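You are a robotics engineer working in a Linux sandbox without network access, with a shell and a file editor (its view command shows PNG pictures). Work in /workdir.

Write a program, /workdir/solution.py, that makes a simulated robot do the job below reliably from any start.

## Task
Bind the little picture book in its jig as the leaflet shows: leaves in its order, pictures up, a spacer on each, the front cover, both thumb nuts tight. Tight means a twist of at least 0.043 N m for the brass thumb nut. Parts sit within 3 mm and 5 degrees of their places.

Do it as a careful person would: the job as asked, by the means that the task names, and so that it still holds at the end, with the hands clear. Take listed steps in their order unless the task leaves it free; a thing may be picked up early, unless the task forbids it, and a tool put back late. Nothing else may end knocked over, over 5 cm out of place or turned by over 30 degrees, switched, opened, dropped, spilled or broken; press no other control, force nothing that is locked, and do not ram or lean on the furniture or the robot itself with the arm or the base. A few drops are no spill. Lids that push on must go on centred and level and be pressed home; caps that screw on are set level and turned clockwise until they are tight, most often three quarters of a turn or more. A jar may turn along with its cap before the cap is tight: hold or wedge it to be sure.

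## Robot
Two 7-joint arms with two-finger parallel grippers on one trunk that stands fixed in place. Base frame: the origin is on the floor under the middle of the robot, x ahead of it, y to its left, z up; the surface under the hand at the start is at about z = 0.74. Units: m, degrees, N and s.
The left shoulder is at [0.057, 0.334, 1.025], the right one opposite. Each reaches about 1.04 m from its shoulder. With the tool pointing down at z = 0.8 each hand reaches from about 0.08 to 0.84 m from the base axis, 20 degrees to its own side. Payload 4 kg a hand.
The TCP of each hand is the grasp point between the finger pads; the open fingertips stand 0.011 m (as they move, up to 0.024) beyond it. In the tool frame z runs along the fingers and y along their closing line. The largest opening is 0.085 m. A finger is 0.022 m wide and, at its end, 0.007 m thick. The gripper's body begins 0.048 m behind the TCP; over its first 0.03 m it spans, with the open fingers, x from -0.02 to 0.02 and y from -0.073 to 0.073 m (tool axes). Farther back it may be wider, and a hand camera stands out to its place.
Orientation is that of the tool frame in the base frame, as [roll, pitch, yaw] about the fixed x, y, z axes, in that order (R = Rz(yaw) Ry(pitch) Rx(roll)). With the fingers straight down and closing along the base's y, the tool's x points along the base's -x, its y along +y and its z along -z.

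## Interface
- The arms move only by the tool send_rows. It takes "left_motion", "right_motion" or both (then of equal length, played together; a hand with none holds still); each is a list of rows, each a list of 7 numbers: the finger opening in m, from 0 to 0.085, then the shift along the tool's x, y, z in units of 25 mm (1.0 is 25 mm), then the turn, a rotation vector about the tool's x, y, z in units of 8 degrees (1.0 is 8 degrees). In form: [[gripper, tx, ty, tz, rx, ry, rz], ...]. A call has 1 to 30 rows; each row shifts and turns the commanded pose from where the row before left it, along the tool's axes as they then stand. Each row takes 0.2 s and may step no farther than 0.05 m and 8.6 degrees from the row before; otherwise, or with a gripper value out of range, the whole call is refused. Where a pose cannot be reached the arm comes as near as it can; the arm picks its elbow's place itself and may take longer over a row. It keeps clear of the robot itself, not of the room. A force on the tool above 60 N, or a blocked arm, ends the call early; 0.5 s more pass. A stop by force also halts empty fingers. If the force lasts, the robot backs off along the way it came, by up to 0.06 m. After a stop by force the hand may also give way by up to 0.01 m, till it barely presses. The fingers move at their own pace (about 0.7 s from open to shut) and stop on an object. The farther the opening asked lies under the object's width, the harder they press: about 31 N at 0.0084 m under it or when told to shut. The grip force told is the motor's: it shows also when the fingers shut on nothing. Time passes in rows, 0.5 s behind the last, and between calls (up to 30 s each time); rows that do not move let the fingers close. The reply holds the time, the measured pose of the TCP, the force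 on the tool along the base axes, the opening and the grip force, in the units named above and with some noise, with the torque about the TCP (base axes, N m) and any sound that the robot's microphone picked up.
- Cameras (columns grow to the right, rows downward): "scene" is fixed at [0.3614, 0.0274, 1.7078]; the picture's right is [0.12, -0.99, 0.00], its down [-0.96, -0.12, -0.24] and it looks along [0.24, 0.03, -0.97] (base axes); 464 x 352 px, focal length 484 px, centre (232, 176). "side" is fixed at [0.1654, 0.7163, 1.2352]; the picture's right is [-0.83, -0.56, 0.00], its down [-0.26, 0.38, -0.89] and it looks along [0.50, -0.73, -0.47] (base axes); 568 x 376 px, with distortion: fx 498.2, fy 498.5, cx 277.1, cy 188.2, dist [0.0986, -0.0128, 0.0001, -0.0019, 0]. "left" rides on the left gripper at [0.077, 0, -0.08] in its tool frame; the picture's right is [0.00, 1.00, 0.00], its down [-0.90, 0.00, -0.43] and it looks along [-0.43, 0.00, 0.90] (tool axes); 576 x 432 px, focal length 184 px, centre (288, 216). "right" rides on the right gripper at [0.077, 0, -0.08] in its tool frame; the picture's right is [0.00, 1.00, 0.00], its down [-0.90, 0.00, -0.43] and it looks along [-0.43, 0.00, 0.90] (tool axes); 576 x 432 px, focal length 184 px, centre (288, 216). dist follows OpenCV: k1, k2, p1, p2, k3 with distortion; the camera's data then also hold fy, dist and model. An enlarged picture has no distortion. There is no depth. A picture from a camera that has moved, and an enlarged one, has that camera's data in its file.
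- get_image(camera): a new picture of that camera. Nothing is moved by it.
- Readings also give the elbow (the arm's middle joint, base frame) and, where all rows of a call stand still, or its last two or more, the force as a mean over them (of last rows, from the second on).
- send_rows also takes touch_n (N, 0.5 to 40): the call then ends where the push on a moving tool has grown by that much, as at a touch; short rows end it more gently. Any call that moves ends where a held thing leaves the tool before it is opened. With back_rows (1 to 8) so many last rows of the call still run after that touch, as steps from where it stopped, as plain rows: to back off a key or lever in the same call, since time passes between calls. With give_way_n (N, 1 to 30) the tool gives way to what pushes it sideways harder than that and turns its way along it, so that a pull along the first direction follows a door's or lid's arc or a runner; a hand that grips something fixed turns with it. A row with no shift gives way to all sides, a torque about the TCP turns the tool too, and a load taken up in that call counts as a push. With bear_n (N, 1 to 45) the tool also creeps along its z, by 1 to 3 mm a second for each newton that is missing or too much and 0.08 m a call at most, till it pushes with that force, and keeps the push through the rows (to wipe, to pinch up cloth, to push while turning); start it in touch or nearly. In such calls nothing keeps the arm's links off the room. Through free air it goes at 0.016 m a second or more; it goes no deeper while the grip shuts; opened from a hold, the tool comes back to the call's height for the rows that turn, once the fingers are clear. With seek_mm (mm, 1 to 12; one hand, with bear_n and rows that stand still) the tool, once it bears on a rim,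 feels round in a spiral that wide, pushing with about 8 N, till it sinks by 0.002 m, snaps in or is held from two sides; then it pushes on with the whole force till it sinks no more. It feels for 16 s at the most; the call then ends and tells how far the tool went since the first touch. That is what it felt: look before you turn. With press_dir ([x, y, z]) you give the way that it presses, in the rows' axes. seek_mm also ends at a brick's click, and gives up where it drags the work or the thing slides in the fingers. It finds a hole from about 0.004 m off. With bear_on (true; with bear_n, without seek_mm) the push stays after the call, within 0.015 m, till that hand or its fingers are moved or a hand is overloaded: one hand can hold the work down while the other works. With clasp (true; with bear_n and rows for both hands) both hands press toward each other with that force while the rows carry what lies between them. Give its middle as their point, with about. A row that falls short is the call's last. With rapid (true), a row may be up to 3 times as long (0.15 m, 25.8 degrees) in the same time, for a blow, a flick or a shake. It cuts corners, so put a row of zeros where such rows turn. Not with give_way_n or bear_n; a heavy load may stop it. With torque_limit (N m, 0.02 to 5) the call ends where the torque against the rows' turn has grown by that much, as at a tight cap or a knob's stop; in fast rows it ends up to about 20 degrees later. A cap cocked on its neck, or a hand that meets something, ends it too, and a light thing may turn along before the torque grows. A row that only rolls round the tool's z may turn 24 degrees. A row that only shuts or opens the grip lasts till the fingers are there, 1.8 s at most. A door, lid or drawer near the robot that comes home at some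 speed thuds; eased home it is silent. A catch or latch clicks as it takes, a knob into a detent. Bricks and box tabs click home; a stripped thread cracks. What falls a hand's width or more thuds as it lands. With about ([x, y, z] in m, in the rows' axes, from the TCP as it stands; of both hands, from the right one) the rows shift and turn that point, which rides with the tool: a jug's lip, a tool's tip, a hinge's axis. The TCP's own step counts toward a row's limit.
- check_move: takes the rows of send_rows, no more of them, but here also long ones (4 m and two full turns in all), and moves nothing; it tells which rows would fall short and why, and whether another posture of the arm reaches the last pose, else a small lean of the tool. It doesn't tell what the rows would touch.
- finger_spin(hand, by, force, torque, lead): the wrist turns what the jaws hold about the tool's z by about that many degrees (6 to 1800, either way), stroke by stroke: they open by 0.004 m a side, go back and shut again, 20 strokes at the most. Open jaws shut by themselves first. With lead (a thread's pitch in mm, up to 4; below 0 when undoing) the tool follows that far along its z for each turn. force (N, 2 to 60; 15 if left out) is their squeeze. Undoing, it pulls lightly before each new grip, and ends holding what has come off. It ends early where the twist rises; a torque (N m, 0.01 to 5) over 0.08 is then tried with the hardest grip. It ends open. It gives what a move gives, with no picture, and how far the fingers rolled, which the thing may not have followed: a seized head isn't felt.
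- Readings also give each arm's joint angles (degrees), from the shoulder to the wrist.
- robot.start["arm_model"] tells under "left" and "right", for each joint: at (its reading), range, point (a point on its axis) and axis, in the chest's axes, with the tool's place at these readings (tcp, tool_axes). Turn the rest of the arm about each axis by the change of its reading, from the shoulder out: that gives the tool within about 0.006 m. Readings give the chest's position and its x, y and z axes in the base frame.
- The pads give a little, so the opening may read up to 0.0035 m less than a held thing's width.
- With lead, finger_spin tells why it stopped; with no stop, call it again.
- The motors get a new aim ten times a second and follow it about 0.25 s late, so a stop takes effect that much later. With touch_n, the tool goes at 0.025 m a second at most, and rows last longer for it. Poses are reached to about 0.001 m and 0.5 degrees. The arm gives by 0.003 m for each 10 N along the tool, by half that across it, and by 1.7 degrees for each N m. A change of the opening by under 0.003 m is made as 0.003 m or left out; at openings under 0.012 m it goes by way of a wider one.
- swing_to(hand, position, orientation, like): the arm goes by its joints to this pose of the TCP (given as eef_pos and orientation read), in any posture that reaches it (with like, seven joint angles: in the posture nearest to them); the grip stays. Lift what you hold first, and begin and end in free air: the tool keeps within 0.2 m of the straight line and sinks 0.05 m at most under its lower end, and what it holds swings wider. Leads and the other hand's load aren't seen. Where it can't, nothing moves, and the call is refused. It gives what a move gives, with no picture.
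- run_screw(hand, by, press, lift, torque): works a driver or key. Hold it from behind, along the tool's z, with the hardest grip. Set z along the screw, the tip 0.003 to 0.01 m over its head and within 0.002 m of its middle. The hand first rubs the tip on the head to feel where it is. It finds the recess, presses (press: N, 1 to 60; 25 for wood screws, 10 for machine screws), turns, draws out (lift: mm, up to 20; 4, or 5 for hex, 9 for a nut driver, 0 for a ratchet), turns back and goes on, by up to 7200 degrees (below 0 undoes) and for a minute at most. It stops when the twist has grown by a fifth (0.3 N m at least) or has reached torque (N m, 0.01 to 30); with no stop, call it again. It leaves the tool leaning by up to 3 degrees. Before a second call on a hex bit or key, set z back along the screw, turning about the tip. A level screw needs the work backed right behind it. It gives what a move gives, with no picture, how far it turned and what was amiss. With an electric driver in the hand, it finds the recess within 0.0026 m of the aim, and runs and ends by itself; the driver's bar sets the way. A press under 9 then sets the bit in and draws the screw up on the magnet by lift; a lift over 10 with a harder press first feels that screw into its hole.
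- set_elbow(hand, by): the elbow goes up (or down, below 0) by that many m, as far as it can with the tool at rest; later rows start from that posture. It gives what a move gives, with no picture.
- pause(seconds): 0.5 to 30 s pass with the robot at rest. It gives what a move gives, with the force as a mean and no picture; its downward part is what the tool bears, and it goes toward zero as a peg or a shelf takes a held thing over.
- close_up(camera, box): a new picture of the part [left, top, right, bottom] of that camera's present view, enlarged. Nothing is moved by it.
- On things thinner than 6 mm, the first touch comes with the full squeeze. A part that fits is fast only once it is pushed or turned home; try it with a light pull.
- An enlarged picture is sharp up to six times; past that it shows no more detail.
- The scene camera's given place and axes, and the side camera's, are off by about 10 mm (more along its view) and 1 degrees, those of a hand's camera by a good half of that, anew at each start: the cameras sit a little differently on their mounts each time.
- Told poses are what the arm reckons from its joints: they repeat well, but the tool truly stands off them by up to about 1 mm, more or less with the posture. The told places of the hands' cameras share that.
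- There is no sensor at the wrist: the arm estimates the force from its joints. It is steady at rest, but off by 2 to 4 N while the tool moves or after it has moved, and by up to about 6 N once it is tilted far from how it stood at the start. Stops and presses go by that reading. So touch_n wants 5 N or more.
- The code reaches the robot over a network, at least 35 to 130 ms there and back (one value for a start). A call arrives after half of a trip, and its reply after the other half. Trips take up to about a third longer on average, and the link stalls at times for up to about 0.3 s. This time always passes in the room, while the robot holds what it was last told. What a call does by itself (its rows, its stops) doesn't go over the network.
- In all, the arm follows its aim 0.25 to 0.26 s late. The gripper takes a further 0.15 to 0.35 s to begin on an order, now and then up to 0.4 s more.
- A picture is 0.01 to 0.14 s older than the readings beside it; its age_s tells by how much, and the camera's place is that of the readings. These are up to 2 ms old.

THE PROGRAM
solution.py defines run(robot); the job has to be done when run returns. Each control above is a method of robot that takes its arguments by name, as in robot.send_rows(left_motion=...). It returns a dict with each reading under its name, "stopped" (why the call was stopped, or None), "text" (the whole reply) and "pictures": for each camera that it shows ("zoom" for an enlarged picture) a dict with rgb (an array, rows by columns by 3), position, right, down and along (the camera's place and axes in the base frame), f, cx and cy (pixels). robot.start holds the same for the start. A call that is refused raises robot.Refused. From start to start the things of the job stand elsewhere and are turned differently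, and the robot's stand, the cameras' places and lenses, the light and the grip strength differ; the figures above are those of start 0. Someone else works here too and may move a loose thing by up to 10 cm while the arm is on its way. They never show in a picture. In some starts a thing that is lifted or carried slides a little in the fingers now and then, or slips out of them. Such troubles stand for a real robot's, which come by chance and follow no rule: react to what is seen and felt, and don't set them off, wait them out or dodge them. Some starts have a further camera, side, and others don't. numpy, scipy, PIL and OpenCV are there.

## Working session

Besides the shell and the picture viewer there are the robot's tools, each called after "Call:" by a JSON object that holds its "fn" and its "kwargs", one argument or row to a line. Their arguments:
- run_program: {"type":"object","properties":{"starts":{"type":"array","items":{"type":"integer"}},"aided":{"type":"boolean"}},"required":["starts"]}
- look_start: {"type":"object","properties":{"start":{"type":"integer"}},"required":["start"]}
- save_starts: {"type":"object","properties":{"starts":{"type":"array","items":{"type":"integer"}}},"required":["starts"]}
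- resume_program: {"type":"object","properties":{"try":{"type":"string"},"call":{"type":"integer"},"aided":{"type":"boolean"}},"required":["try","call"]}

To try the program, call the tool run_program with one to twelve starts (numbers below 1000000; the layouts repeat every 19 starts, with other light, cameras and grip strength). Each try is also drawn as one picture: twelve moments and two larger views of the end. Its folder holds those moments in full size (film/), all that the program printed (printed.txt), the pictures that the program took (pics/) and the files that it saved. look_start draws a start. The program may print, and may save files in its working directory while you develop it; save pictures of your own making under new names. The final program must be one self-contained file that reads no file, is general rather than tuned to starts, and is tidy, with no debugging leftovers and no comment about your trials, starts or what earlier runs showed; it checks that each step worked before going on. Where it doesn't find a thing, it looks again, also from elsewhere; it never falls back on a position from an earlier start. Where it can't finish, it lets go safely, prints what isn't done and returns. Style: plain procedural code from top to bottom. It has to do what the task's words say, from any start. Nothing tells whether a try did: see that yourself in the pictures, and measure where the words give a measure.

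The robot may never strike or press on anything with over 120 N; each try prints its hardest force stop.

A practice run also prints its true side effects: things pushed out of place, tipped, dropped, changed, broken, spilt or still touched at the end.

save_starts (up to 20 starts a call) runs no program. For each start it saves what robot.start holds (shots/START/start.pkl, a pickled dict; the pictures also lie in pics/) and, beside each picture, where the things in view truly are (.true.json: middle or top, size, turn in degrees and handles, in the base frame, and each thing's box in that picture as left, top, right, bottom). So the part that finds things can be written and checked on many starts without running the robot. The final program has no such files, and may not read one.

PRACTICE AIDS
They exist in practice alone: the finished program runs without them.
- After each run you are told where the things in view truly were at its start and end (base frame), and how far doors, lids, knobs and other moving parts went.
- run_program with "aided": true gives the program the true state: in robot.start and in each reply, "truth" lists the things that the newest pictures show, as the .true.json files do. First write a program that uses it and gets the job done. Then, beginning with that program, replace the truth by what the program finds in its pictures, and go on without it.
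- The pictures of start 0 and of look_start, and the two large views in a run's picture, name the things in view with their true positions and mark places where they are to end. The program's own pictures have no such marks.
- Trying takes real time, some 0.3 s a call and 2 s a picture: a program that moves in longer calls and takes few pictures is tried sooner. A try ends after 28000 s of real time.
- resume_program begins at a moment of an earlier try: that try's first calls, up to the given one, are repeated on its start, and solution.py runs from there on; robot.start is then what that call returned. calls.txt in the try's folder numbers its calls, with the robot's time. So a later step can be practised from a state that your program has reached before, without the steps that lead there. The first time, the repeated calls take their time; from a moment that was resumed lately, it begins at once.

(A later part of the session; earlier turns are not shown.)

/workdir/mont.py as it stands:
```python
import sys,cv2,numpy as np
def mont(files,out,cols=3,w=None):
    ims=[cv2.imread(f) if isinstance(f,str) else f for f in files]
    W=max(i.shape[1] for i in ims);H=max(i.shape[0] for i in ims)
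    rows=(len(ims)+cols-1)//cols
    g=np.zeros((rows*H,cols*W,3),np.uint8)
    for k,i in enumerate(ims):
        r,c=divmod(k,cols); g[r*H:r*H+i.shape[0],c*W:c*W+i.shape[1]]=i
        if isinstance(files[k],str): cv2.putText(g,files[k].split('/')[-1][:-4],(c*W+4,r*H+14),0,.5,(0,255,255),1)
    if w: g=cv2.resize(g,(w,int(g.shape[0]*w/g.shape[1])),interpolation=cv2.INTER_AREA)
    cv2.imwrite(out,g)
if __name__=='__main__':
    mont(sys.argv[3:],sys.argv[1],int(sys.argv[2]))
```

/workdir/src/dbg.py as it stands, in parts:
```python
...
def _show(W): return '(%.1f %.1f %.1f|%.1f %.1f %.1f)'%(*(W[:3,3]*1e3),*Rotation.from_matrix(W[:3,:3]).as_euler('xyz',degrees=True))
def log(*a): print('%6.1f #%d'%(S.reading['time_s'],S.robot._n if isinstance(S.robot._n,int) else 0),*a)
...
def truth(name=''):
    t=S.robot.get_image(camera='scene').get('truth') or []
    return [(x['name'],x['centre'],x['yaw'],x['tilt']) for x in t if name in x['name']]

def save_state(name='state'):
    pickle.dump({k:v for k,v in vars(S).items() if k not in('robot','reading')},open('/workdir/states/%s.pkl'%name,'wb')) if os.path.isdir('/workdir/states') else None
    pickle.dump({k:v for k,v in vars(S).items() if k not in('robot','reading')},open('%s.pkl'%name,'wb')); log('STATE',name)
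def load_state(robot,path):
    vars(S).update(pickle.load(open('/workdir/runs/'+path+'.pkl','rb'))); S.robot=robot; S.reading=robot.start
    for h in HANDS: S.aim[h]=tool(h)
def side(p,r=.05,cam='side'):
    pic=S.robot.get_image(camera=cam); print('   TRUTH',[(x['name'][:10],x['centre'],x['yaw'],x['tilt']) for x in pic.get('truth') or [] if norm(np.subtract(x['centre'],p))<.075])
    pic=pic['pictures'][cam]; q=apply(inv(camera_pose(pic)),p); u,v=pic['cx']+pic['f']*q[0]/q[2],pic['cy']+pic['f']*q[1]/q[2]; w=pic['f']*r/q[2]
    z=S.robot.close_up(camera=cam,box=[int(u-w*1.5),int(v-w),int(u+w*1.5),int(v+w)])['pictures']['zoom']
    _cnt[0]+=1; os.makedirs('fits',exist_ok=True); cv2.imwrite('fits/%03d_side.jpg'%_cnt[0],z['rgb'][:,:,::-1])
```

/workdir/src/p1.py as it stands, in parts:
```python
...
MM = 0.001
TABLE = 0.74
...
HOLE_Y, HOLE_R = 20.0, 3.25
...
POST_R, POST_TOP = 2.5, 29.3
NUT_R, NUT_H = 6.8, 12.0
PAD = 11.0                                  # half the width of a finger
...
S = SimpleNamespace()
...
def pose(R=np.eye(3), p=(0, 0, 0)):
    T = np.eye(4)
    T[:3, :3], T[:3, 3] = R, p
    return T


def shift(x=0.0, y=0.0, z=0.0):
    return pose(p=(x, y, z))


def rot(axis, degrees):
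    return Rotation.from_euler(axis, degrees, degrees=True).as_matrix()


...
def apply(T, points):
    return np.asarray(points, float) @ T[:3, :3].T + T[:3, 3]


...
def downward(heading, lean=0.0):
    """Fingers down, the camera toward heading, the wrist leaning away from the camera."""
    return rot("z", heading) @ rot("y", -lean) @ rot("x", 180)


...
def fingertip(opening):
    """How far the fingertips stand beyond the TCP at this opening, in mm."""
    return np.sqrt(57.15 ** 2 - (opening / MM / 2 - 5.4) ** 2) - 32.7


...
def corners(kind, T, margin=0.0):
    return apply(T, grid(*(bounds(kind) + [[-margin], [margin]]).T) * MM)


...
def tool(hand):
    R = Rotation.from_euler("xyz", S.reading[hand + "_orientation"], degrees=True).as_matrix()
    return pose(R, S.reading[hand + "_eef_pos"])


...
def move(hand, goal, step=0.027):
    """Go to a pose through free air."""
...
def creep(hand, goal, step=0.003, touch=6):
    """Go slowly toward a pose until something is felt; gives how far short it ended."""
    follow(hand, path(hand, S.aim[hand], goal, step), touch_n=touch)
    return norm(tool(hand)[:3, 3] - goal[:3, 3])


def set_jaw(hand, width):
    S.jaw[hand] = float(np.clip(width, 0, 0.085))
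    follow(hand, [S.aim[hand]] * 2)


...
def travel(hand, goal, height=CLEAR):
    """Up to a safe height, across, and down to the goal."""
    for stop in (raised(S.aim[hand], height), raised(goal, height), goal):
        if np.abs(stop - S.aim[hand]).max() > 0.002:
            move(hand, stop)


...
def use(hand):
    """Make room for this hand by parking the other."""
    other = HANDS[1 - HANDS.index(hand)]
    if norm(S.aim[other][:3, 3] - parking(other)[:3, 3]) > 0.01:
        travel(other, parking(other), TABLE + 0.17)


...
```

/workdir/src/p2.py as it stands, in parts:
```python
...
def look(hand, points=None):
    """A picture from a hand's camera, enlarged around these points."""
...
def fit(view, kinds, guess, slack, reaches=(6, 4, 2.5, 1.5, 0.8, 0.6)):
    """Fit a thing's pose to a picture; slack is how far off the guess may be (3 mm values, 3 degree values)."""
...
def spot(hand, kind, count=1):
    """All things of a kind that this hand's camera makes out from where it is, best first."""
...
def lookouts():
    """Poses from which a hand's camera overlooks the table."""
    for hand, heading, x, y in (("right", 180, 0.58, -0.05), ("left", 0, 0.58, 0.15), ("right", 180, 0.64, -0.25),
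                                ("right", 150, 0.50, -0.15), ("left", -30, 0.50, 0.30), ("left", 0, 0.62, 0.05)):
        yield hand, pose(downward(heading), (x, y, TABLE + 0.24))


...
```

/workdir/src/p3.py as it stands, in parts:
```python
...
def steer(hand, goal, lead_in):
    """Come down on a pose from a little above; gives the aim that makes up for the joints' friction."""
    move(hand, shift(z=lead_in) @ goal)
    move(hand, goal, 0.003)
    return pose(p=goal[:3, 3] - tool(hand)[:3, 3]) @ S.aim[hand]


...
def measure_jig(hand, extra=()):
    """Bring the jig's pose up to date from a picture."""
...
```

View /workdir/runs/011_start0/film.png

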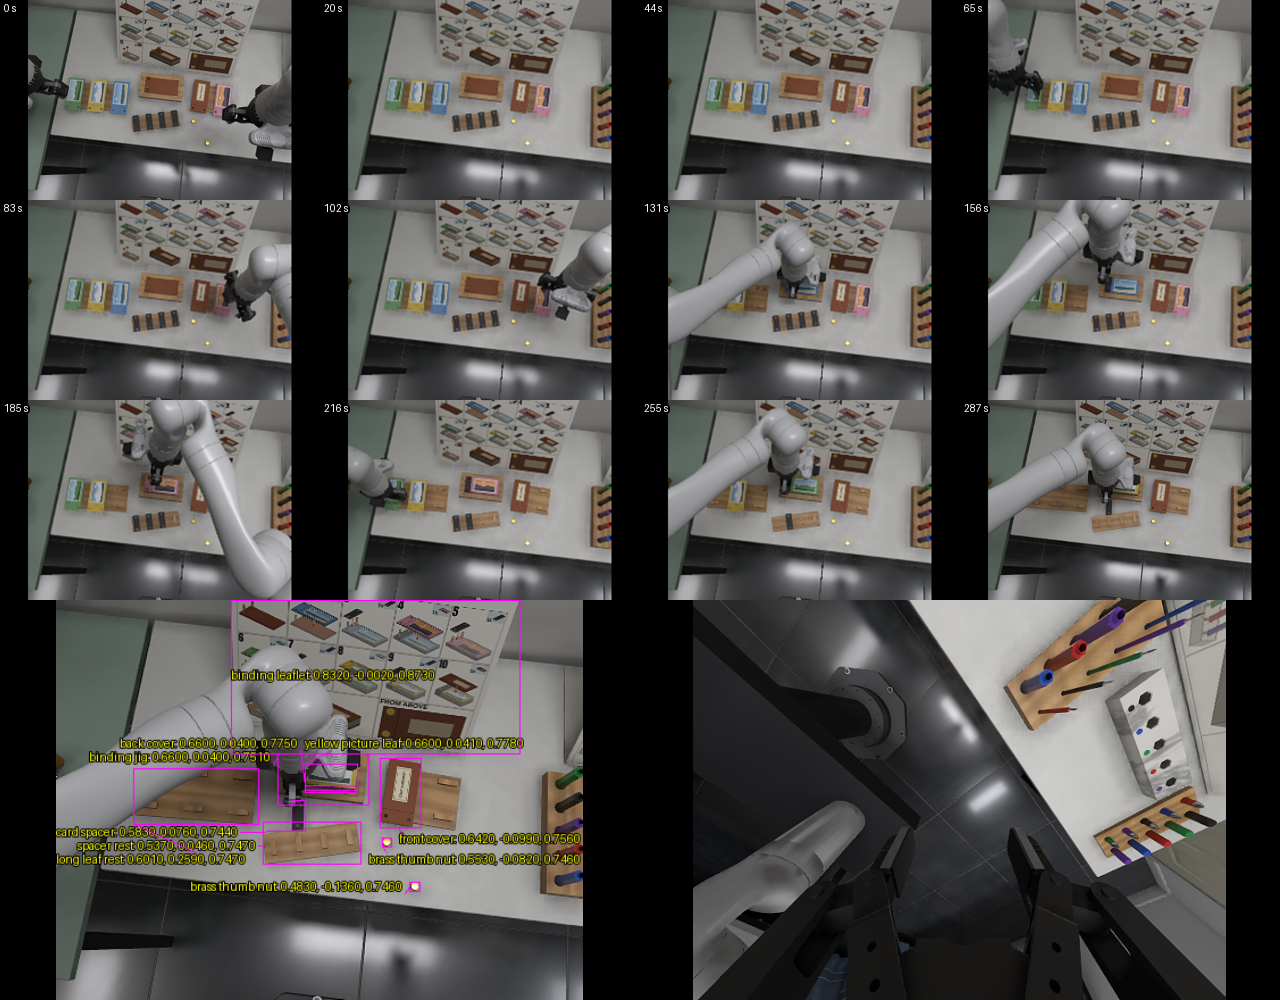

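Call:
{"fn": "resume_program", "kwargs": {
  "try": "runs/011_start0",
  "call": 245,
  "aided": true
}}

```text
start 0: the program ran to its end; ended at 318 s after 46 calls; force stops 0; side effects: none; picture: runs/012_start0/film.png
truly, at the start (base frame, m): blue picture leaf middle [0.604, 0.179, 0.756], turned 2.0 degrees; card spacer middle [0.52, 0.11, 0.755], turned -76.0 degrees; pink picture leaf middle [0.637, -0.179, 0.756], turned -3.0 degrees; card spacer middle [0.531, 0.068, 0.755], turned -76.0 degrees; green picture leaf middle [0.598, 0.339, 0.756], turned 2.0 degrees; card spacer middle [0.542, 0.025, 0.755], turned -76.0 degrees; yellow picture leaf middle [0.601, 0.259, 0.756], turned 2.0 degrees; card spacer middle [0.553, -0.018, 0.755], turned -76.0 degrees; front cover middle [0.642, -0.099, 0.756], turned -3.0 degrees; brass thumb nut middle [0.553, -0.082, 0.746], turned 14.0 degrees; brass thumb nut middle [0.483, -0.136, 0.746], turned 113.0 degrees; long leaf rest middle [0.601, 0.259, 0.747], turned -88.0 degrees; blue pen barrel middle [0.518, -0.373, 0.794], turned -90.0 degrees; red pen barrel middle [0.56, -0.373, 0.794], turned -90.0 degrees; blue tape gun middle [0.479, 0.539, 0.769], turned 10.0 degrees; purple pen barrel middle [0.602, -0.373, 0.794], turned -90.0 degrees
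truly, at the end (base frame, m): blue picture leaf middle [0.661, 0.041, 0.764], turned -90.0 degrees; card spacer middle [0.66, 0.088, 0.774], turned -90.0 degrees; pink picture leaf middle [0.66, 0.041, 0.769], turned -90.0 degrees; card spacer middle [0.661, 0.087, 0.778], turned -90.0 degrees; green picture leaf middle [0.66, 0.04, 0.773], turned -90.0 degrees; card spacer middle [0.659, 0.088, 0.769], turned -90.0 degrees; yellow picture leaf middle [0.66, 0.041, 0.777], turned -90.0 degrees; card spacer middle [0.66, 0.087, 0.765], turned -91.0 degrees; front cover middle [0.66, 0.04, 0.782], turned -90.0 degrees; brass thumb nut middle [0.553, -0.082, 0.746], turned 14.0 degrees; brass thumb nut middle [0.483, -0.136, 0.746], turned 113.0 degrees; back cover middle [0.66, 0.04, 0.775], turned -90.0 degrees; binding jig middle [0.66, 0.04, 0.751], turned -90.0 degrees; spacer rest middle [0.537, 0.046, 0.747], turned -76.0 degrees; binding leaflet middle [0.832, -0.002, 0.873], turned -91.0 degrees; short leaf rest middle [0.64, -0.138, 0.747], turned -93.0 degrees
02.5 #31   mv l 4 (618.4 -96.9 771.0|179.9 -2.2 -3.3) err [-0.26  0.22 -0.61] F [-1.4, 1.2, 2.4] Tz 0.01 w 0.0636 0.0 q [ 30  72 -29  38  30  73 -45] {'touch_n': 6} 
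 303.7 #32   mv l 2 (618.5 -96.9 771.2|179.9 -2.2 -3.3) err [-0.13  0.2  -0.35] F [-1.2, 1.2, 2.5] Tz 0.03 w 0.0559 17.1 q [ 30  72 -29  38  30  73 -45]  
 305.0 #33   mv l 3 (618.5 -97.8 791.7|179.9 -2.3 -3.3) err [-0.12 -0.72  0.18] F [0.1, 1.3, -0.2] Tz -0.22 w 0.0559 16.5 q [ 31  70 -29  36  29  75 -45]  
 305.0 #34 fit010 ['cover'] q 0.89 n 232 (595.2 -96.0 773.9|-0.5 0.2 176.5) d (-0.0 -0.3 0.3|-0.3 -0.1 -0.2)
 306.2 #35   mv l 2 (618.2 -97.4 825.9|180.0 -2.2 -3.3) err [-0.41 -0.25 -0.17] F [-0.5, 2.6, 0.6] Tz -0.18 w 0.0559 17.0 q [ 31  68 -29  34  28  79 -44]  
 309.0 #36   mv l 11 (660.7 64.2 826.5|179.9 -2.1 -89.6) err [0.44 0.53 0.38] F [-0.1, 1.0, 0.3] Tz -0.07 w 0.0559 17.5 q [  7  66 -47  51  42  76  47]  
 310.5 #37   mv l 1 (660.4 63.7 815.5|179.8 -1.8 -89.6) err [ 0.14  0.03 -1.7 ] F [-1.8, 2.2, 0.6] Tz -0.03 w 0.0559 17.1 q [  8  66 -46  51  42  75  47]  
 310.5 #38 fit011 ['cover'] q 0.92 n 239 (660.5 87.4 798.2|-0.6 -0.0 90.2) d (0.0 -0.0 0.1|-0.3 0.3 0.1)
 310.5 #39 fit012 ['jig'] q 0.65 n 54 (660.0 87.1 761.2|0.0 -0.0 90.1) d (0.1 0.2 -0.1|0.0 -0.0 0.0)
 311.6 #40   mv l 1 (659.7 63.4 816.1|179.4 -1.9 -89.6) err [-0.41 -0.29 -0.76] F [-0.5, 1.9, -0.1] Tz -0.06 w 0.0559 17.2 q [  8  67 -47  51  42  76  47]  
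 312.8 #41   mv l 3 (659.9 63.4 809.9|179.3 -1.9 -89.6) err [-0.21 -0.29 -0.46] F [-0.7, 0.8, 0.8] Tz -0.08 w 0.0559 17.4 q [  8  67 -46  51  42  75  47]  
 314.7 #42   mv l 3 (660.1 63.9 802.1|179.3 -1.9 -89.6) err [-0.21 -0.04  0.51] F [0.7, 0.0, 0.1] Tz -0.02 w 0.0559 17.3 q [  8  68 -46  51  42  74  47] {'touch_n': 6} 
 314.7 #43 fit013 ['cover'] q 1.00 n 231 (660.1 87.5 785.1|0.7 -0.4 90.2) d (-0.0 -0.0 0.1|0.8 -0.4 -0.1)
   THREAD cover short 0.6 (0.4 -0.0 23.8|0.7 -0.4 0.1)
 316.2 #44   mv l 2 (660.0 63.8 802.3|179.3 -1.9 -90.1) err [-0.29 -0.14  0.66] F [-0.8, -0.2, -0.9] Tz -0.1 w 0.0659 0.1 q [  8  68 -46  51  42  74  47]  
 317.3 #45   mv l 3 (660.0 63.5 830.9|179.4 -1.9 -90.1) err [-0.26 -0.43 -0.25] F [-0.6, 2.9, -1.5] Tz -0.19 w 0.0659 0.1 q [  8  66 -46  50  41  77  48]  
 317.3 #46 fit014 ['jig'] q 1.00 n 202 (660.1 87.2 761.1|0.0 -0.0 90.1) d (0.1 -0.1 -0.1|0.0 -0.0 -0.0)
 317.3 #47 fit015 ['cover'] q 0.92 n 240 (660.3 87.7 779.2|-0.1 0.2 89.6) d (0.5 -0.2 0.0|-0.1 0.2 -0.4)
   SEATED cover q 0.92 (0.5 -0.2 18.0|-0.1 0.2 -0.4) 18.0
 317.3 #47 STATE s9
```

```bash
cd /workdir; tail -2 runs/012_start0/calls.txt; cat > src/e7.py <<'E'
def nut_grip(heading, lean):
    corner = np.array([-(PAD - 0.2 * lean), 0, 2.5])
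    tcp = corner - downward(0, lean) @ (-PAD, 0, fingertip(2 * NUT_R * MM))
    return pose(rot("z", heading)) @ pose(downward(0, lean), tcp * MM)
def run(robot):
    load_state(robot,'012_start0/s9')
    for hand, lookout in list(lookouts())[:3]:
        use(hand); travel(hand, lookout, TABLE + 0.17)
        found=spot(hand,'nut',2)
        print('FOUND',[_show(T) for T in found])
    hand='right'
    T=shift(.553,-.082,.74)
    S.jaw[hand]=.03
    g=nut_grip(50,0)
    travel(hand, shift(z=.03)@T@g)
    r=fit(look(hand,corners('nut',T,14)),['nut'],T,(10,10,.5,.1,.1,.1)); T=r.pose
    aim = steer(hand, shift(z=0.012) @ T @ g, 0.008)
    r=fit(look(hand,corners('nut',T,14)),['nut'],T,(10,10,.5,.1,.1,.1))
    creep(hand, shift(z=-0.012) @ aim)
    r=fit(look(hand,corners('nut',T,14)),['nut'],T,(10,10,.5,.1,.1,.1))
    side(T[:3,3],.04)
    set_jaw(hand,.010)
    r=fit(look(hand,corners('nut',T,14)),['nut'],T,(10,10,.5,.1,.1,.1))
    S.held[hand]=('nut',inv(tool(hand))@r.pose)
    move(hand, shift(z=0.02) @ S.aim[hand], 0.008)
    T=tool(hand)@S.held[hand][1]
    r=fit(look(hand,corners('nut',T,14)),['nut'],T,(3,3,3,3,3,.1))
    P=S.jig@shift(0,-HOLE_Y*MM,POST_TOP*MM); P[:3,:3]=np.eye(3)
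    travel(hand,shift(z=.014)@P@inv(S.held[hand][1]))
    T=tool(hand)@S.held[hand][1]
    v=look(hand,np.vstack([corners('nut',T,14),corners('nut',P,14)]))
    r=fit(v,['nut'],T,(3,3,3,3,3,.1))
    r=fit(v,['posts'],S.jig,(3,3,.3,.1,.1,.1),(2.5,1.5,.8,.6))
    measure_jig(hand)
    side(P[:3,3],.04)
    save_state('n1')
E
cat src/p1.py src/p2.py src/p3.py src/dbg.py src/e7.py > solution.py
```

```text
290 317.4 s close_up
291 317.5 s close_up
```

Call:
{"fn": "resume_program", "kwargs": {
  "try": "runs/012_start0",
  "call": 291,
  "aided": true
}}

```text
start 0: the program ran to its end; ended at 363 s after 46 calls; force stops 0; side effects: mini nut0 is still touched; picture: runs/013_start0/film.png
truly, at the start (base frame, m): blue picture leaf middle [0.604, 0.179, 0.756], turned 2.0 degrees; card spacer middle [0.52, 0.11, 0.755], turned -76.0 degrees; pink picture leaf middle [0.637, -0.179, 0.756], turned -3.0 degrees; card spacer middle [0.531, 0.068, 0.755], turned -76.0 degrees; green picture leaf middle [0.598, 0.339, 0.756], turned 2.0 degrees; card spacer middle [0.542, 0.025, 0.755], turned -76.0 degrees; yellow picture leaf middle [0.601, 0.259, 0.756], turned 2.0 degrees; card spacer middle [0.553, -0.018, 0.755], turned -76.0 degrees; front cover middle [0.642, -0.099, 0.756], turned -3.0 degrees; brass thumb nut middle [0.553, -0.082, 0.746], turned 14.0 degrees; brass thumb nut middle [0.483, -0.136, 0.746], turned 113.0 degrees; long leaf rest middle [0.601, 0.259, 0.747], turned -88.0 degrees; blue pen barrel middle [0.518, -0.373, 0.794], turned -90.0 degrees; red pen barrel middle [0.56, -0.373, 0.794], turned -90.0 degrees; blue tape gun middle [0.479, 0.539, 0.769], turned 10.0 degrees; purple pen barrel middle [0.602, -0.373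, 0.794], turned -90.0 degrees
truly, at the end (base frame, m): blue picture leaf middle [0.661, 0.041, 0.764], turned -90.0 degrees; card spacer middle [0.66, 0.088, 0.774], turned -90.0 degrees; pink picture leaf middle [0.661, 0.041, 0.769], turned -90.0 degrees; card spacer middle [0.661, 0.088, 0.778], turned -90.0 degrees; green picture leaf middle [0.66, 0.04, 0.773], turned -90.0 degrees; card spacer middle [0.66, 0.088, 0.769], turned -90.0 degrees; yellow picture leaf middle [0.66, 0.041, 0.777], turned -90.0 degrees; card spacer middle [0.66, 0.087, 0.765], turned -91.0 degrees; front cover middle [0.661, 0.04, 0.782], turned -90.0 degrees; brass thumb nut middle [0.654, 0.07, 0.811], turned 14.0 degrees; brass thumb nut middle [0.483, -0.136, 0.746], turned 113.0 degrees; back cover middle [0.66, 0.04, 0.775], turned -90.0 degrees; binding jig middle [0.66, 0.04, 0.751], turned -90.0 degrees; spacer rest middle [0.537, 0.046, 0.747], turned -76.0 degrees; binding leaflet middle [0.832, -0.002, 0.873], turned -91.0 degrees; long leaf rest middle [0.601, 0.259, 0.747], turned -88.0 degrees
0.8, 0.5, 1.4] Tz 0.07 w 0.0303 0.0 q [ 18  50 -15  82  14  50  13]  
 352.2 #31   mv r 3 (552.5 -82.7 779.4|-179.9 0.0 50.0) err [-0.58 -0.16  0.35] F [0.4, 1.2, 2.4] Tz -0.08 w 0.0303 0.0 q [ 18  50 -14  83  15  49  13]  
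 352.2 #32 fit017 ['nut'] q 1.00 n 62 (553.3 -82.5 740.2|0.0 -0.0 -0.0) d (0.2 0.0 0.1|0.0 0.0 -0.0)
 353.9 #33   mv r 5 (552.9 -82.6 766.5|-179.8 0.0 50.0) err [-0.71 -0.2  -0.23] F [1.6, 0.8, 1.3] Tz 0.03 w 0.0303 0.0 q [ 19  52 -14  83  15  48  12] {'touch_n': 6} 
 353.9 #34 fit018 ['nut'] q 1.00 n 62 (553.3 -82.3 740.2|0.0 0.0 -0.0) d (0.2 0.2 0.1|0.0 0.0 -0.0)
   TRUTH [('brass thum', [0.553, -0.082, 0.746], 14.0, 0)]
 356.2 #37   mv r 2 (553.0 -82.5 766.8|-179.8 0.0 50.0) err [-0.54 -0.08  0.09] F [1.7, 0.8, 1.2] Tz 0.02 w 0.0133 18.0 q [ 18  52 -14  83  15  48  12]  
 356.2 #38 fit020 ['nut'] q 1.00 n 22 (553.2 -82.4 740.1|0.0 -0.0 -0.0) d (0.1 0.2 0.0|0.0 -0.0 -0.0)
 358.2 #39   mv r 3 (552.9 -82.4 786.3|-179.8 0.0 50.0) err [-0.58  0.03 -0.42] F [2.0, -0.1, 0.9] Tz -0.07 w 0.0133 17.8 q [ 18  50 -15  82  14  50  13]  
 358.2 #40 fit021 ['nut'] q 1.00 n 23 (552.8 -82.3 759.7|0.0 -0.1 -0.0) d (-0.2 0.0 0.1|0.0 -0.1 -0.0)
 359.3 #41   mv r 2 (552.9 -82.6 825.8|-179.8 0.0 50.0) err [-0.52 -0.18  0.15] F [-0.2, -0.4, 0.6] Tz -0.11 w 0.0133 17.8 q [ 18  46 -15  81  13  55  14]  
 361.5 #42   mv r 7 (654.8 69.9 831.2|-179.9 0.0 50.1) err [-0.18 -0.25  0.11] F [-0.2, -1.8, 1.4] Tz -0.13 w 0.0133 17.7 q [ 32  74 -13  18  12  89  14]  
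 362.3 #43   mv r 1 (654.7 69.8 831.2|-179.9 0.0 50.0) err [-0.28 -0.35  0.11] F [-0.2, -1.8, 1.3] Tz -0.13 w 0.0133 18.6 q [ 32  74 -13  18  12  89  14]  
 362.3 #44 fit022 ['nut'] q 1.00 n 24 (654.5 69.9 804.2|-0.1 -0.1 -0.0) d (-0.4 -0.0 -0.3|-0.1 -0.1 0.0)
 362.3 #44 fit023 ['posts'] q 0.93 n 69 (660.8 87.5 761.2|0.0 0.0 90.1) d (0.3 -0.7 0.1|0.0 0.0 -0.0)
 362.3 #45 fit024 ['jig'] q 1.00 n 136 (660.7 86.9 761.3|0.0 0.0 90.2) d (-0.3 -0.6 0.2|0.0 0.0 0.2)
   TRUTH [('blue pictu', [0.661, 0.041, 0.764], -90.0, 0), ('card space', [0.66, 0.088, 0.774], -90.0, 0), ('pink pictu', [0.661, 0.041, 0.769], -90.0, 0), ('card space', [0.661, 0.088, 0.778], -90.0, 0), ('green pict', [0.66, 0.04, 0.773], -90.0, 0), ('card space', [0.66, 0.088, 0.769], -90.0, 0), ('yellow pic', [0.66, 0.041, 0.777], -90.0, 0), ('front cove', [0.661, 0.04, 0.782], -90.0, 0), ('brass thum', [0.654, 0.07, 0.811], 14.0, 0), ('back cover', [0.66, 0.04, 0.775], -90.0, 0), ('binding ji', [0.66, 0.04, 0.751], -90.0, 0)]
 362.3 #47 STATE n1
```

```bash
cd /workdir; grep -E "fit0|FOUND" runs/013_start0/printed.txt | cut -c1-200; cd runs/013_start0/fits; python3 /workdir/mont.py /workdir/v/a.png 3 016.jpg 018.jpg 019_side.jpg 020.jpg 022.jpg 025_side.jpg
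```

```text
 326.4 #6 fit001 ['nut'] q 0.82 n 51 (554.2 -82.9 737.4|-0.0 0.0 -0.0) d (0.7 -0.4 0.4|-0.0 0.0 -0.0)
 326.4 #7 fit002 ['nut'] q 0.44 n 28 (717.0 -457.1 737.0|0.0 -0.0 0.0) d (-0.0 -4.1 -0.0|0.0 -0.0 0.0)
 326.4 #8 fit003 ['nut'] q 0.34 n 22 (504.3 -455.9 737.1|0.0 0.0 0.0) d (-1.2 -2.9 0.1|0.0 0.0 0.0)
 326.4 #9 fit004 ['nut'] q 0.25 n 16 (718.6 -394.7 737.0|0.0 -0.0 -0.0) d (1.6 2.8 -0.0|0.0 -0.0 -0.0)
 326.4 #10 fit005 ['nut'] q 0.34 n 22 (648.6 -456.7 737.1|0.0 -0.0 -0.0) d (-0.9 -0.7 0.1|0.0 -0.0 -0.0)
FOUND ['(554.2 -82.9 737.4|-0.0 0.0 -0.0)']
 335.8 #14 fit006 ['nut'] q 0.92 n 57 (552.3 -83.8 737.8|0.0 -0.0 0.0) d (-1.2 -2.8 0.8|0.0 -0.0 0.0)
 335.8 #15 fit007 ['nut'] q 1.00 n 64 (482.1 -137.9 737.8|0.0 0.0 -0.0) d (-2.4 -4.4 0.8|0.0 0.0 -0.0)
 335.8 #16 fit008 ['nut'] q 0.31 n 19 (622.6 -34.4 737.0|0.0 0.0 0.0) d (0.1 -2.9 0.0|0.0 0.0 0.0)
 335.8 #17 fit009 ['nut'] q 0.27 n 17 (701.0 -34.3 737.0|0.0 -0.0 0.0) d (2.0 -1.3 0.0|0.0 -0.0 0.0)
 335.8 #18 fit010 ['nut'] q 0.19 n 12 (700.6 11.4 737.0|0.0 -0.0 0.0) d (1.6 0.9 -0.0|0.0 -0.0 0.0)
FOUND ['(482.1 -137.9 737.8|0.0 0.0 -0.0)', '(552.3 -83.8 737.8|0.0 -0.0 0.0)']
 344.4 #22 fit011 ['nut'] q 0.97 n 60 (482.7 -135.8 737.8|-0.0 -0.0 -0.0) d (-0.3 0.7 0.8|-0.0 -0.0 -0.0)
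 344.4 #23 fit012 ['nut'] q 1.00 n 62 (552.7 -81.6 738.0|-0.0 -0.0 -0.0) d (0.7 2.4 1.0|-0.0 -0.0 -0.0)
 344.4 #24 fit013 ['nut'] q 0.34 n 21 (501.7 -444.7 736.9|0.0 0.0 -0.0) d (0.7 -3.7 -0.1|0.0 0.0 -0.0)
 344.4 #25 fit014 ['nut'] q 0.22 n 14 (701.0 137.2 737.0|0.0 0.0 -0.0) d (3.5 2.2 0.0|0.0 0.0 -0.0)
 344.4 #26 fit015 ['nut'] q 0.00 n 14 (664.5 6.0 737.0|0.0 0.0 0.0) d (0.0 0.0 0.0|0.0 0.0 0.0)
FOUND ['(552.7 -81.6 738.0|-0.0 -0.0 -0.0)', '(482.7 -135.8 737.8|-0.0 -0.0 -0.0)']
 350.0 #29 fit016 ['nut'] q 1.00 n 62 (553.1 -82.5 740.1|0.0 -0.0 -0.0) d (0.1 -0.5 0.1|0.0 -0.0 -0.0)
 352.2 #32 fit017 ['nut'] q 1.00 n 62 (553.3 -82.5 740.2|0.0 -0.0 -0.0) d (0.2 0.0 0.1|0.0 0.0 -0.0)
 353.9 #34 fit018 ['nut'] q 1.00 n 62 (553.3 -82.3 740.2|0.0 0.0 -0.0) d (0.2 0.2 0.1|0.0 0.0 -0.0)
 356.2 #38 fit020 ['nut'] q 1.00 n 22 (553.2 -82.4 740.1|0.0 -0.0 -0.0) d (0.1 0.2 0.0|0.0 -0.0 -0.0)
 358.2 #40 fit021 ['nut'] q 1.00 n 23 (552.8 -82.3 759.7|0.0 -0.1 -0.0) d (-0.2 0.0 0.1|0.0 -0.1 -0.0)
 362.3 #44 fit022 ['nut'] q 1.00 n 24 (654.5 69.9 804.2|-0.1 -0.1 -0.0) d (-0.4 -0.0 -0.3|-0.1 -0.1 0.0)
 362.3 #44 fit023 ['posts'] q 0.93 n 69 (660.8 87.5 761.2|0.0 0.0 90.1) d (0.3 -0.7 0.1|0.0 0.0 -0.0)
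 362.3 #45 fit024 ['jig'] q 1.00 n 136 (660.7 86.9 761.3|0.0 0.0 90.2) d (-0.3 -0.6 0.2|0.0 0.0 0.2)
```

View /workdir/v/a.png

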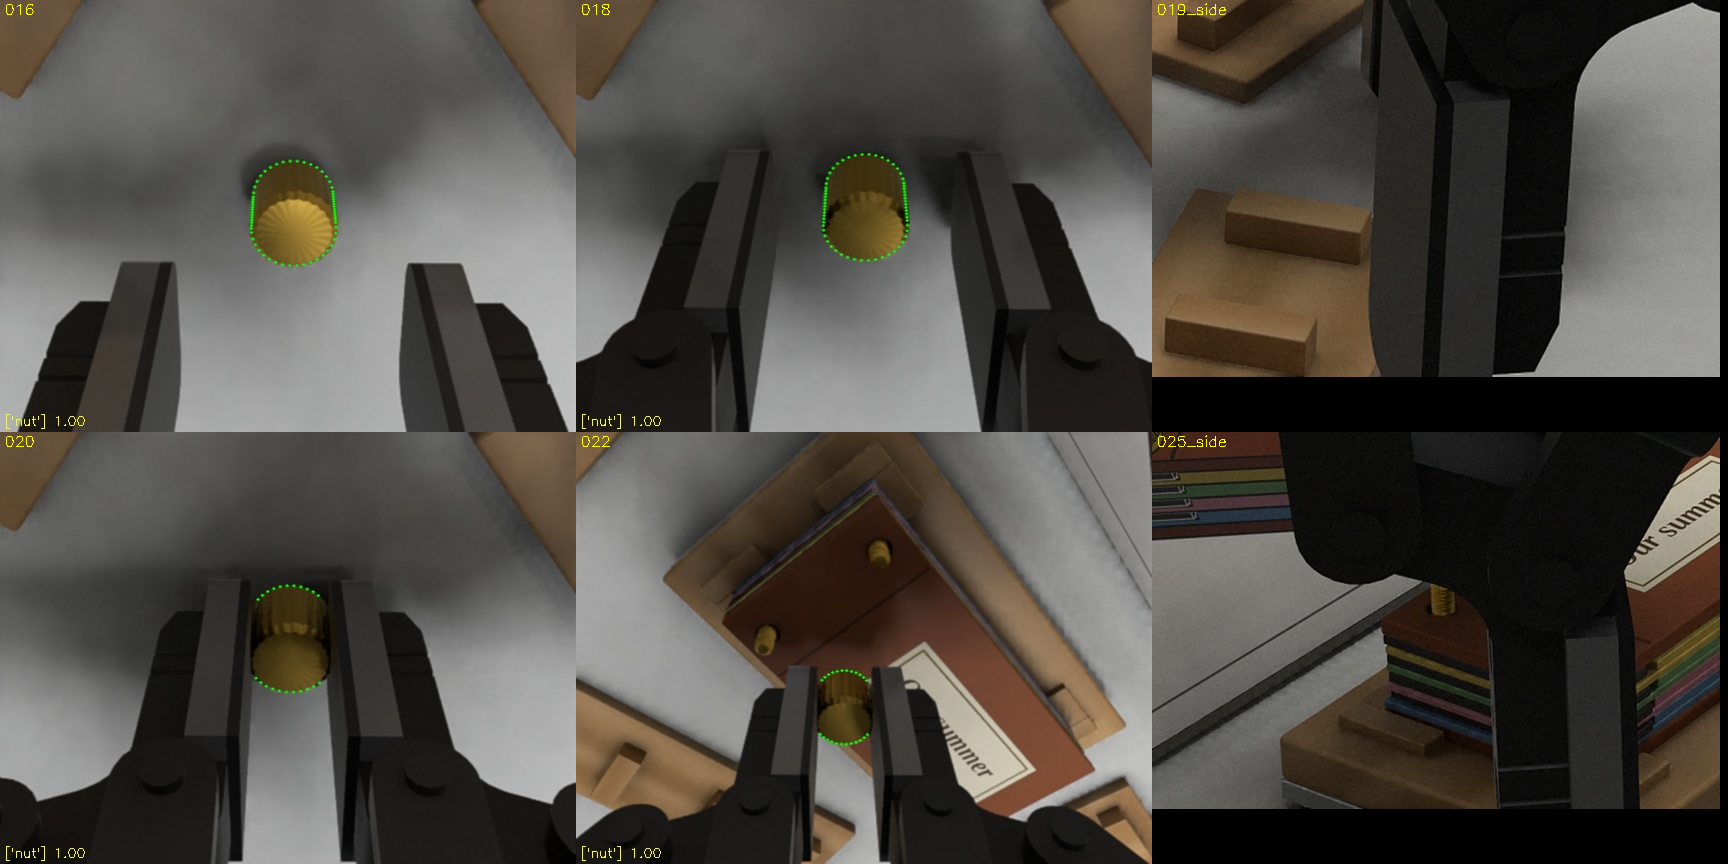

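```bash
cd /workdir; tail -1 runs/013_start0/calls.txt; cat > src/e8.py <<'E'
def run(robot):
    load_state(robot,'013_start0/n1')
    hand='right'
    def P(): return pose(p=apply(S.jig,np.array((0,HOLE_Y,POST_TOP))*MM))
    travel(hand,shift(z=.014)@P()@inv(S.held[hand][1]))
    T=tool(hand)@S.held[hand][1]
    v=look(hand,np.vstack([corners('nut',T,14),corners('nut',P(),14)]))
    r=fit(v,['nut'],T,(3,3,3,3,3,.1))
    r=fit(v,['posts'],S.jig,(3,3,.3,.1,.1,.1),(2.5,1.5,.8,.6))
    measure_jig(hand)
    aim=steer(hand,shift(z=.002)@P()@inv(S.held[hand][1]),.006)
    creep(hand,shift(z=-.009)@aim,step=.001)
    print(S.reading['text'])
    print('nut at',_show(inv(P())@tool(hand)@S.held[hand][1]))
    T=tool(hand)@S.held[hand][1]
    r=fit(look(hand,corners('nut',T,14)),['nut'],T,(3,3,3,3,3,.1))
    save_state('n2')
    for k in range(3):
        S.reading=robot.finger_spin(hand=hand,by=180,force=15,torque=.06,lead=.8)
        print(S.reading['text']); log(_show(inv(P())@tool(hand)@S.held[hand][1]))
        print(truth('nut'))
        r=fit(look(hand,corners('nut',T,14)),['nut'],T,(.3,.3,5,3,3,.1))
E
cat src/p1.py src/p2.py src/p3.py src/dbg.py src/e8.py > solution.py
```

```text
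337 362.7 s close_up
```

Call:
{"fn": "resume_program", "kwargs": {
  "try": "runs/013_start0",
  "call": 337,
  "aided": true
}}

```text
start 0: the program ran to its end; ended at 426 s after 16 calls; force stops 0; side effects: none; picture: runs/014_start0/film.png
truly, at the start (base frame, m): blue picture leaf middle [0.604, 0.179, 0.756], turned 2.0 degrees; card spacer middle [0.52, 0.11, 0.755], turned -76.0 degrees; pink picture leaf middle [0.637, -0.179, 0.756], turned -3.0 degrees; card spacer middle [0.531, 0.068, 0.755], turned -76.0 degrees; green picture leaf middle [0.598, 0.339, 0.756], turned 2.0 degrees; card spacer middle [0.542, 0.025, 0.755], turned -76.0 degrees; yellow picture leaf middle [0.601, 0.259, 0.756], turned 2.0 degrees; card spacer middle [0.553, -0.018, 0.755], turned -76.0 degrees; front cover middle [0.642, -0.099, 0.756], turned -3.0 degrees; brass thumb nut middle [0.553, -0.082, 0.746], turned 14.0 degrees; brass thumb nut middle [0.483, -0.136, 0.746], turned 113.0 degrees; long leaf rest middle [0.601, 0.259, 0.747], turned -88.0 degrees; blue pen barrel middle [0.518, -0.373, 0.794], turned -90.0 degrees; red pen barrel middle [0.56, -0.373, 0.794], turned -90.0 degrees; blue tape gun middle [0.479, 0.539, 0.769], turned 10.0 degrees; purple pen barrel middle [0.602, -0.373, 0.794], turned -90.0 degrees
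truly, at the end (base frame, m): blue picture leaf middle [0.661, 0.04, 0.764], turned -90.0 degrees; card spacer middle [0.66, 0.087, 0.774], turned -90.0 degrees; pink picture leaf middle [0.66, 0.04, 0.769], turned -90.0 degrees; card spacer middle [0.661, 0.087, 0.778], turned -90.0 degrees; green picture leaf middle [0.66, 0.039, 0.773], turned -90.0 degrees; card spacer middle [0.66, 0.087, 0.769], turned -90.0 degrees; yellow picture leaf middle [0.66, 0.04, 0.777], turned -90.0 degrees; card spacer middle [0.66, 0.086, 0.765], turned -91.0 degrees; front cover middle [0.661, 0.04, 0.782], turned -90.0 degrees; brass thumb nut middle [0.64, 0.087, 0.794], turned -166.0 degrees; brass thumb nut middle [0.483, -0.136, 0.746], turned 113.0 degrees; back cover middle [0.66, 0.04, 0.775], turned -90.0 degrees; binding jig middle [0.66, 0.04, 0.751], turned -90.0 degrees; spacer rest middle [0.537, 0.046, 0.747], turned -76.0 degrees; long leaf rest middle [0.601, 0.259, 0.747], turned -88.0 degrees; binding leaflet middle [0.832, -0.002, 0.873], turned -91.0 degrees
[0.0001, 0.0001, 1.0249]
chest axes: [[1.0, 0.0, 0.0], [0.0, 1.0, 0.0], [0.0, 0.0, 1.0]]
fingers rolled: 180.0
strokes: 3
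 387.8 #9 (-0.3 0.0 -2.1|0.2 0.4 -0.2)
[('brass thumb nut', [0.64, 0.087, 0.795], -166.0, 0), ('brass thumb nut', [0.483, -0.136, 0.746], 113.0, 0)]
 387.8 #11 fit005 ['nut'] q 0.71 n 44 (640.8 87.0 788.3|-1.1 -1.0 0.1) d (-0.1 0.1 -0.9|-1.0 -1.0 0.0)
time_s: 406.7
left_eef_pos: [0.3594, 0.3995, 1.0105]
left_orientation: [179.7, 0.0, -49.7]
left_ft_force: [-1.0, 1.1, -0.8]
left_mean force: [-1.0, 1.09, -0.82]
left_torque: [-0.24, -0.05, -0.07]
left_grip_width: 0.0659
left_gripper_force: 0.0
left_joint angles: [-66.5, 7.5, -58.4, 109.3, 6.8, 67.1, 55.4]
left_elbow: [0.0717, 0.3788, 1.443]
right_eef_pos: [0.6404, 0.0869, 0.8156]
right_orientation: [-179.4, 0.0, 50.2]
right_ft_force: [0.4, 0.6, 0.4]
right_mean force: [0.42, 0.57, 0.5]
right_torque: [-0.08, 0.06, 0.03]
right_grip_width: 0.0215
right_gripper_force: 0.1
right_joint angles: [34.0, 73.2, -8.4, 21.1, 7.5, 86.0, 13.2]
right_elbow: [0.397, -0.1089, 1.1468]
chest position: [0.0001, 0.0001, 1.0249]
chest axes: [[1.0, 0.0, 0.0], [0.0, 1.0, 0.0], [0.0, 0.0, 1.0]]
fingers rolled: 180.0
strokes: 3
 406.7 #12 (-0.4 0.6 -1.8|0.3 0.3 0.2)
[('brass thumb nut', [0.64, 0.087, 0.794], 14.0, 0), ('brass thumb nut', [0.483, -0.136, 0.746], 113.0, 0)]
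 406.7 #14 fit006 ['nut'] q 0.68 n 42 (640.7 87.1 787.9|-1.7 -1.7 0.1) d (-0.2 0.2 -1.2|-1.6 -1.6 0.0)
time_s: 425.9
left_eef_pos: [0.3594, 0.3995, 1.0105]
left_orientation: [179.7, 0.0, -49.7]
left_ft_force: [-1.2, 1.6, 1.0]
left_mean force: [-1.16, 1.67, 1.03]
left_torque: [-0.25, -0.18, 0.04]
left_grip_width: 0.0659
left_gripper_force: 0.0
left_joint angles: [-66.5, 7.5, -58.4, 109.3, 6.8, 67.1, 55.4]
left_elbow: [0.0717, 0.3788, 1.443]
right_eef_pos: [0.6407, 0.0868, 0.8152]
right_orientation: [-179.3, 0.2, 49.7]
right_ft_force: [1.0, 0.6, 0.1]
right_mean force: [1.03, 0.49, 0.08]
right_torque: [-0.1, 0.19, -0.06]
right_grip_width: 0.0215
right_gripper_force: 0.1
right_joint angles: [34.3, 73.7, -6.6, 20.0, 5.7, 86.9, 13.2]
right_elbow: [0.3971, -0.1069, 1.144]
chest position: [0.0001, 0.0001, 1.0249]
chest axes: [[1.0, 0.0, 0.0], [0.0, 1.0, 0.0], [0.0, 0.0, 1.0]]
fingers rolled: 180.0
strokes: 3
 425.9 #15 (-0.2 0.4 -2.2|0.2 0.5 -0.3)
[('brass thumb nut', [0.64, 0.087, 0.794], -166.0, 0), ('brass thumb nut', [0.483, -0.136, 0.746], 113.0, 0)]
 425.9 #17 fit007 ['nut'] q 0.73 n 45 (640.8 87.0 787.6|-1.0 -0.8 0.1) d (-0.1 0.1 -1.5|-0.9 -0.7 0.0)
```

```bash
cd /workdir; cut -c1-420 runs/014_start0/printed.txt | grep -v "^left_\|chest\|elbow"
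```

```text
 363.6 #2   mv r 1 (640.8 86.4 831.6|-179.8 -0.1 50.0) err [ 0.24 -0.29  0.31] F [-0.2, -0.7, -0.1] Tz -0.06 w 0.0133 17.7 q [ 34  73 -13  20  12  88  12]  
 363.6 #3 fit001 ['nut'] q 0.92 n 22 (640.6 86.8 804.9|0.0 -0.1 -0.0) d (-0.4 0.2 0.0|-0.0 -0.1 0.0)
 363.6 #3 fit002 ['posts'] q 1.00 n 72 (660.9 87.6 761.4|0.0 0.0 90.2) d (0.7 -0.2 0.1|0.0 0.0 -0.0)
 363.6 #4 fit003 ['jig'] q 0.92 n 141 (660.8 86.6 761.4|0.0 -0.0 90.2) d (-0.3 -0.1 0.1|0.0 -0.0 -0.1)
 364.8 #5   mv r 1 (640.4 86.5 825.0|-179.9 0.0 50.0) err [-0.25  0.03 -0.36] F [0.9, 1.3, 1.5] Tz 0.13 w 0.0133 17.9 q [ 34  73 -13  21  12  87  12]  
 366.5 #6   mv r 2 (640.8 86.7 820.2|-179.9 -0.1 50.0) err [0.15 0.23 0.84] F [0.4, -1.2, 2.0] Tz 0.02 w 0.0133 17.9 q [ 34  73 -13  21  12  86  12]  
 369.2 #7   mv r 10 (640.7 86.8 815.8|-179.9 0.0 50.1) err [0.19 0.54 6.19] F [-0.5, 0.0, 3.0] Tz 0.11 w 0.0133 18.3 q [ 34  73 -13  22  12  86  12] {'touch_n': 6} stopped in row 10 (right hand): the force on the tool changed by as much as was asked; the commanded pose now lies on the row's line, as far along as 
time_s: 369.2
right_eef_pos: [0.6407, 0.0868, 0.8158]
right_orientation: [-179.9, 0.0, 50.1]
right_ft_force: [-0.5, 0.0, 3.0]
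right_torque: [-0.06, 0.03, 0.11]
right_grip_width: 0.0133
right_gripper_force: 18.3
right_joint angles: [33.5, 73.2, -12.9, 21.8, 12.2, 85.6, 11.8]
right joints allow a turn about the tool's z of: [190.0, -170.0]
stopped in row 10 (right hand): the force on the tool changed by as much as was asked; the commanded pose now lies on the row's line, as far along as the tool got
nut at (0.1 0.3 -1.6|-0.1 -0.1 0.1)
 369.2 #8 fit004 ['nut'] q 0.92 n 22 (640.7 87.4 789.0|-0.0 -0.0 0.1) d (-0.2 0.5 -0.2|0.0 0.1 0.0)
 369.2 #8 STATE n2
time_s: 387.8
right_eef_pos: [0.6405, 0.0864, 0.8153]
right_orientation: [-179.4, 0.1, 49.8]
right_ft_force: [0.2, -0.4, 0.2]
right_mean force: [-0.58, -0.78, 0.61]
right_torque: [-0.09, 0.01, 0.07]
right_grip_width: 0.0215
right_gripper_force: 0.1
right_joint angles: [33.7, 73.5, -10.5, 20.8, 9.5, 86.3, 12.4]
fingers rolled: 180.0
strokes: 3
 387.8 #9 (-0.3 0.0 -2.1|0.2 0.4 -0.2)
[('brass thumb nut', [0.64, 0.087, 0.795], -166.0, 0), ('brass thumb nut', [0.483, -0.136, 0.746], 113.0, 0)]
 387.8 #11 fit005 ['nut'] q 0.71 n 44 (640.8 87.0 788.3|-1.1 -1.0 0.1) d (-0.1 0.1 -0.9|-1.0 -1.0 0.0)
time_s: 406.7
right_eef_pos: [0.6404, 0.0869, 0.8156]
right_orientation: [-179.4, 0.0, 50.2]
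right_ft_force: [0.4, 0.6, 0.4]
right_mean force: [0.42, 0.57, 0.5]
right_torque: [-0.08, 0.06, 0.03]
right_grip_width: 0.0215
right_gripper_force: 0.1
right_joint angles: [34.0, 73.2, -8.4, 21.1, 7.5, 86.0, 13.2]
fingers rolled: 180.0
strokes: 3
 406.7 #12 (-0.4 0.6 -1.8|0.3 0.3 0.2)
[('brass thumb nut', [0.64, 0.087, 0.794], 14.0, 0), ('brass thumb nut', [0.483, -0.136, 0.746], 113.0, 0)]
 406.7 #14 fit006 ['nut'] q 0.68 n 42 (640.7 87.1 787.9|-1.7 -1.7 0.1) d (-0.2 0.2 -1.2|-1.6 -1.6 0.0)
time_s: 425.9
right_eef_pos: [0.6407, 0.0868, 0.8152]
right_orientation: [-179.3, 0.2, 49.7]
right_ft_force: [1.0, 0.6, 0.1]
right_mean force: [1.03, 0.49, 0.08]
right_torque: [-0.1, 0.19, -0.06]
right_grip_width: 0.0215
right_gripper_force: 0.1
right_joint angles: [34.3, 73.7, -6.6, 20.0, 5.7, 86.9, 13.2]
fingers rolled: 180.0
strokes: 3
 425.9 #15 (-0.2 0.4 -2.2|0.2 0.5 -0.3)
[('brass thumb nut', [0.64, 0.087, 0.794], -166.0, 0), ('brass thumb nut', [0.483, -0.136, 0.746], 113.0, 0)]
 425.9 #17 fit007 ['nut'] q 0.73 n 45 (640.8 87.0 787.6|-1.0 -0.8 0.1) d (-0.1 0.1 -1.5|-0.9 -0.7 0.0)
```

```bash
cd /workdir; tail -1 runs/014_start0/calls.txt; cat > src/e8.py <<'E'
def brief(r): return ' | '.join(l for l in r['text'].split('\n') if not any(k in l for k in ('left_','chest','elbow','joint')))
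def run(robot):
    load_state(robot,'014_start0/n2')
    hand='right'
    def P(): return pose(p=apply(S.jig,np.array((0,HOLE_Y,POST_TOP))*MM))
    T=shift(z=-.003)@P()
    for k in range(4):
        S.reading=robot.finger_spin(hand=hand,by=720,force=15,torque=.06,lead=.8)
        print(brief(S.reading),[k for k in S.reading if 'left' not in k and 'right' not in k]); log(_show(inv(P())@tool(hand)@S.held[hand][1]))
        print(truth('nut'))
        r=fit(look(hand,corners('nut',T,14)),['nut'],T,(.3,.3,5,.3,.3,.1)); T=r.pose
E
cat src/p1.py src/p2.py src/p3.py src/dbg.py src/e8.py > solution.py
```

```text
353 426.0 s close_up
```

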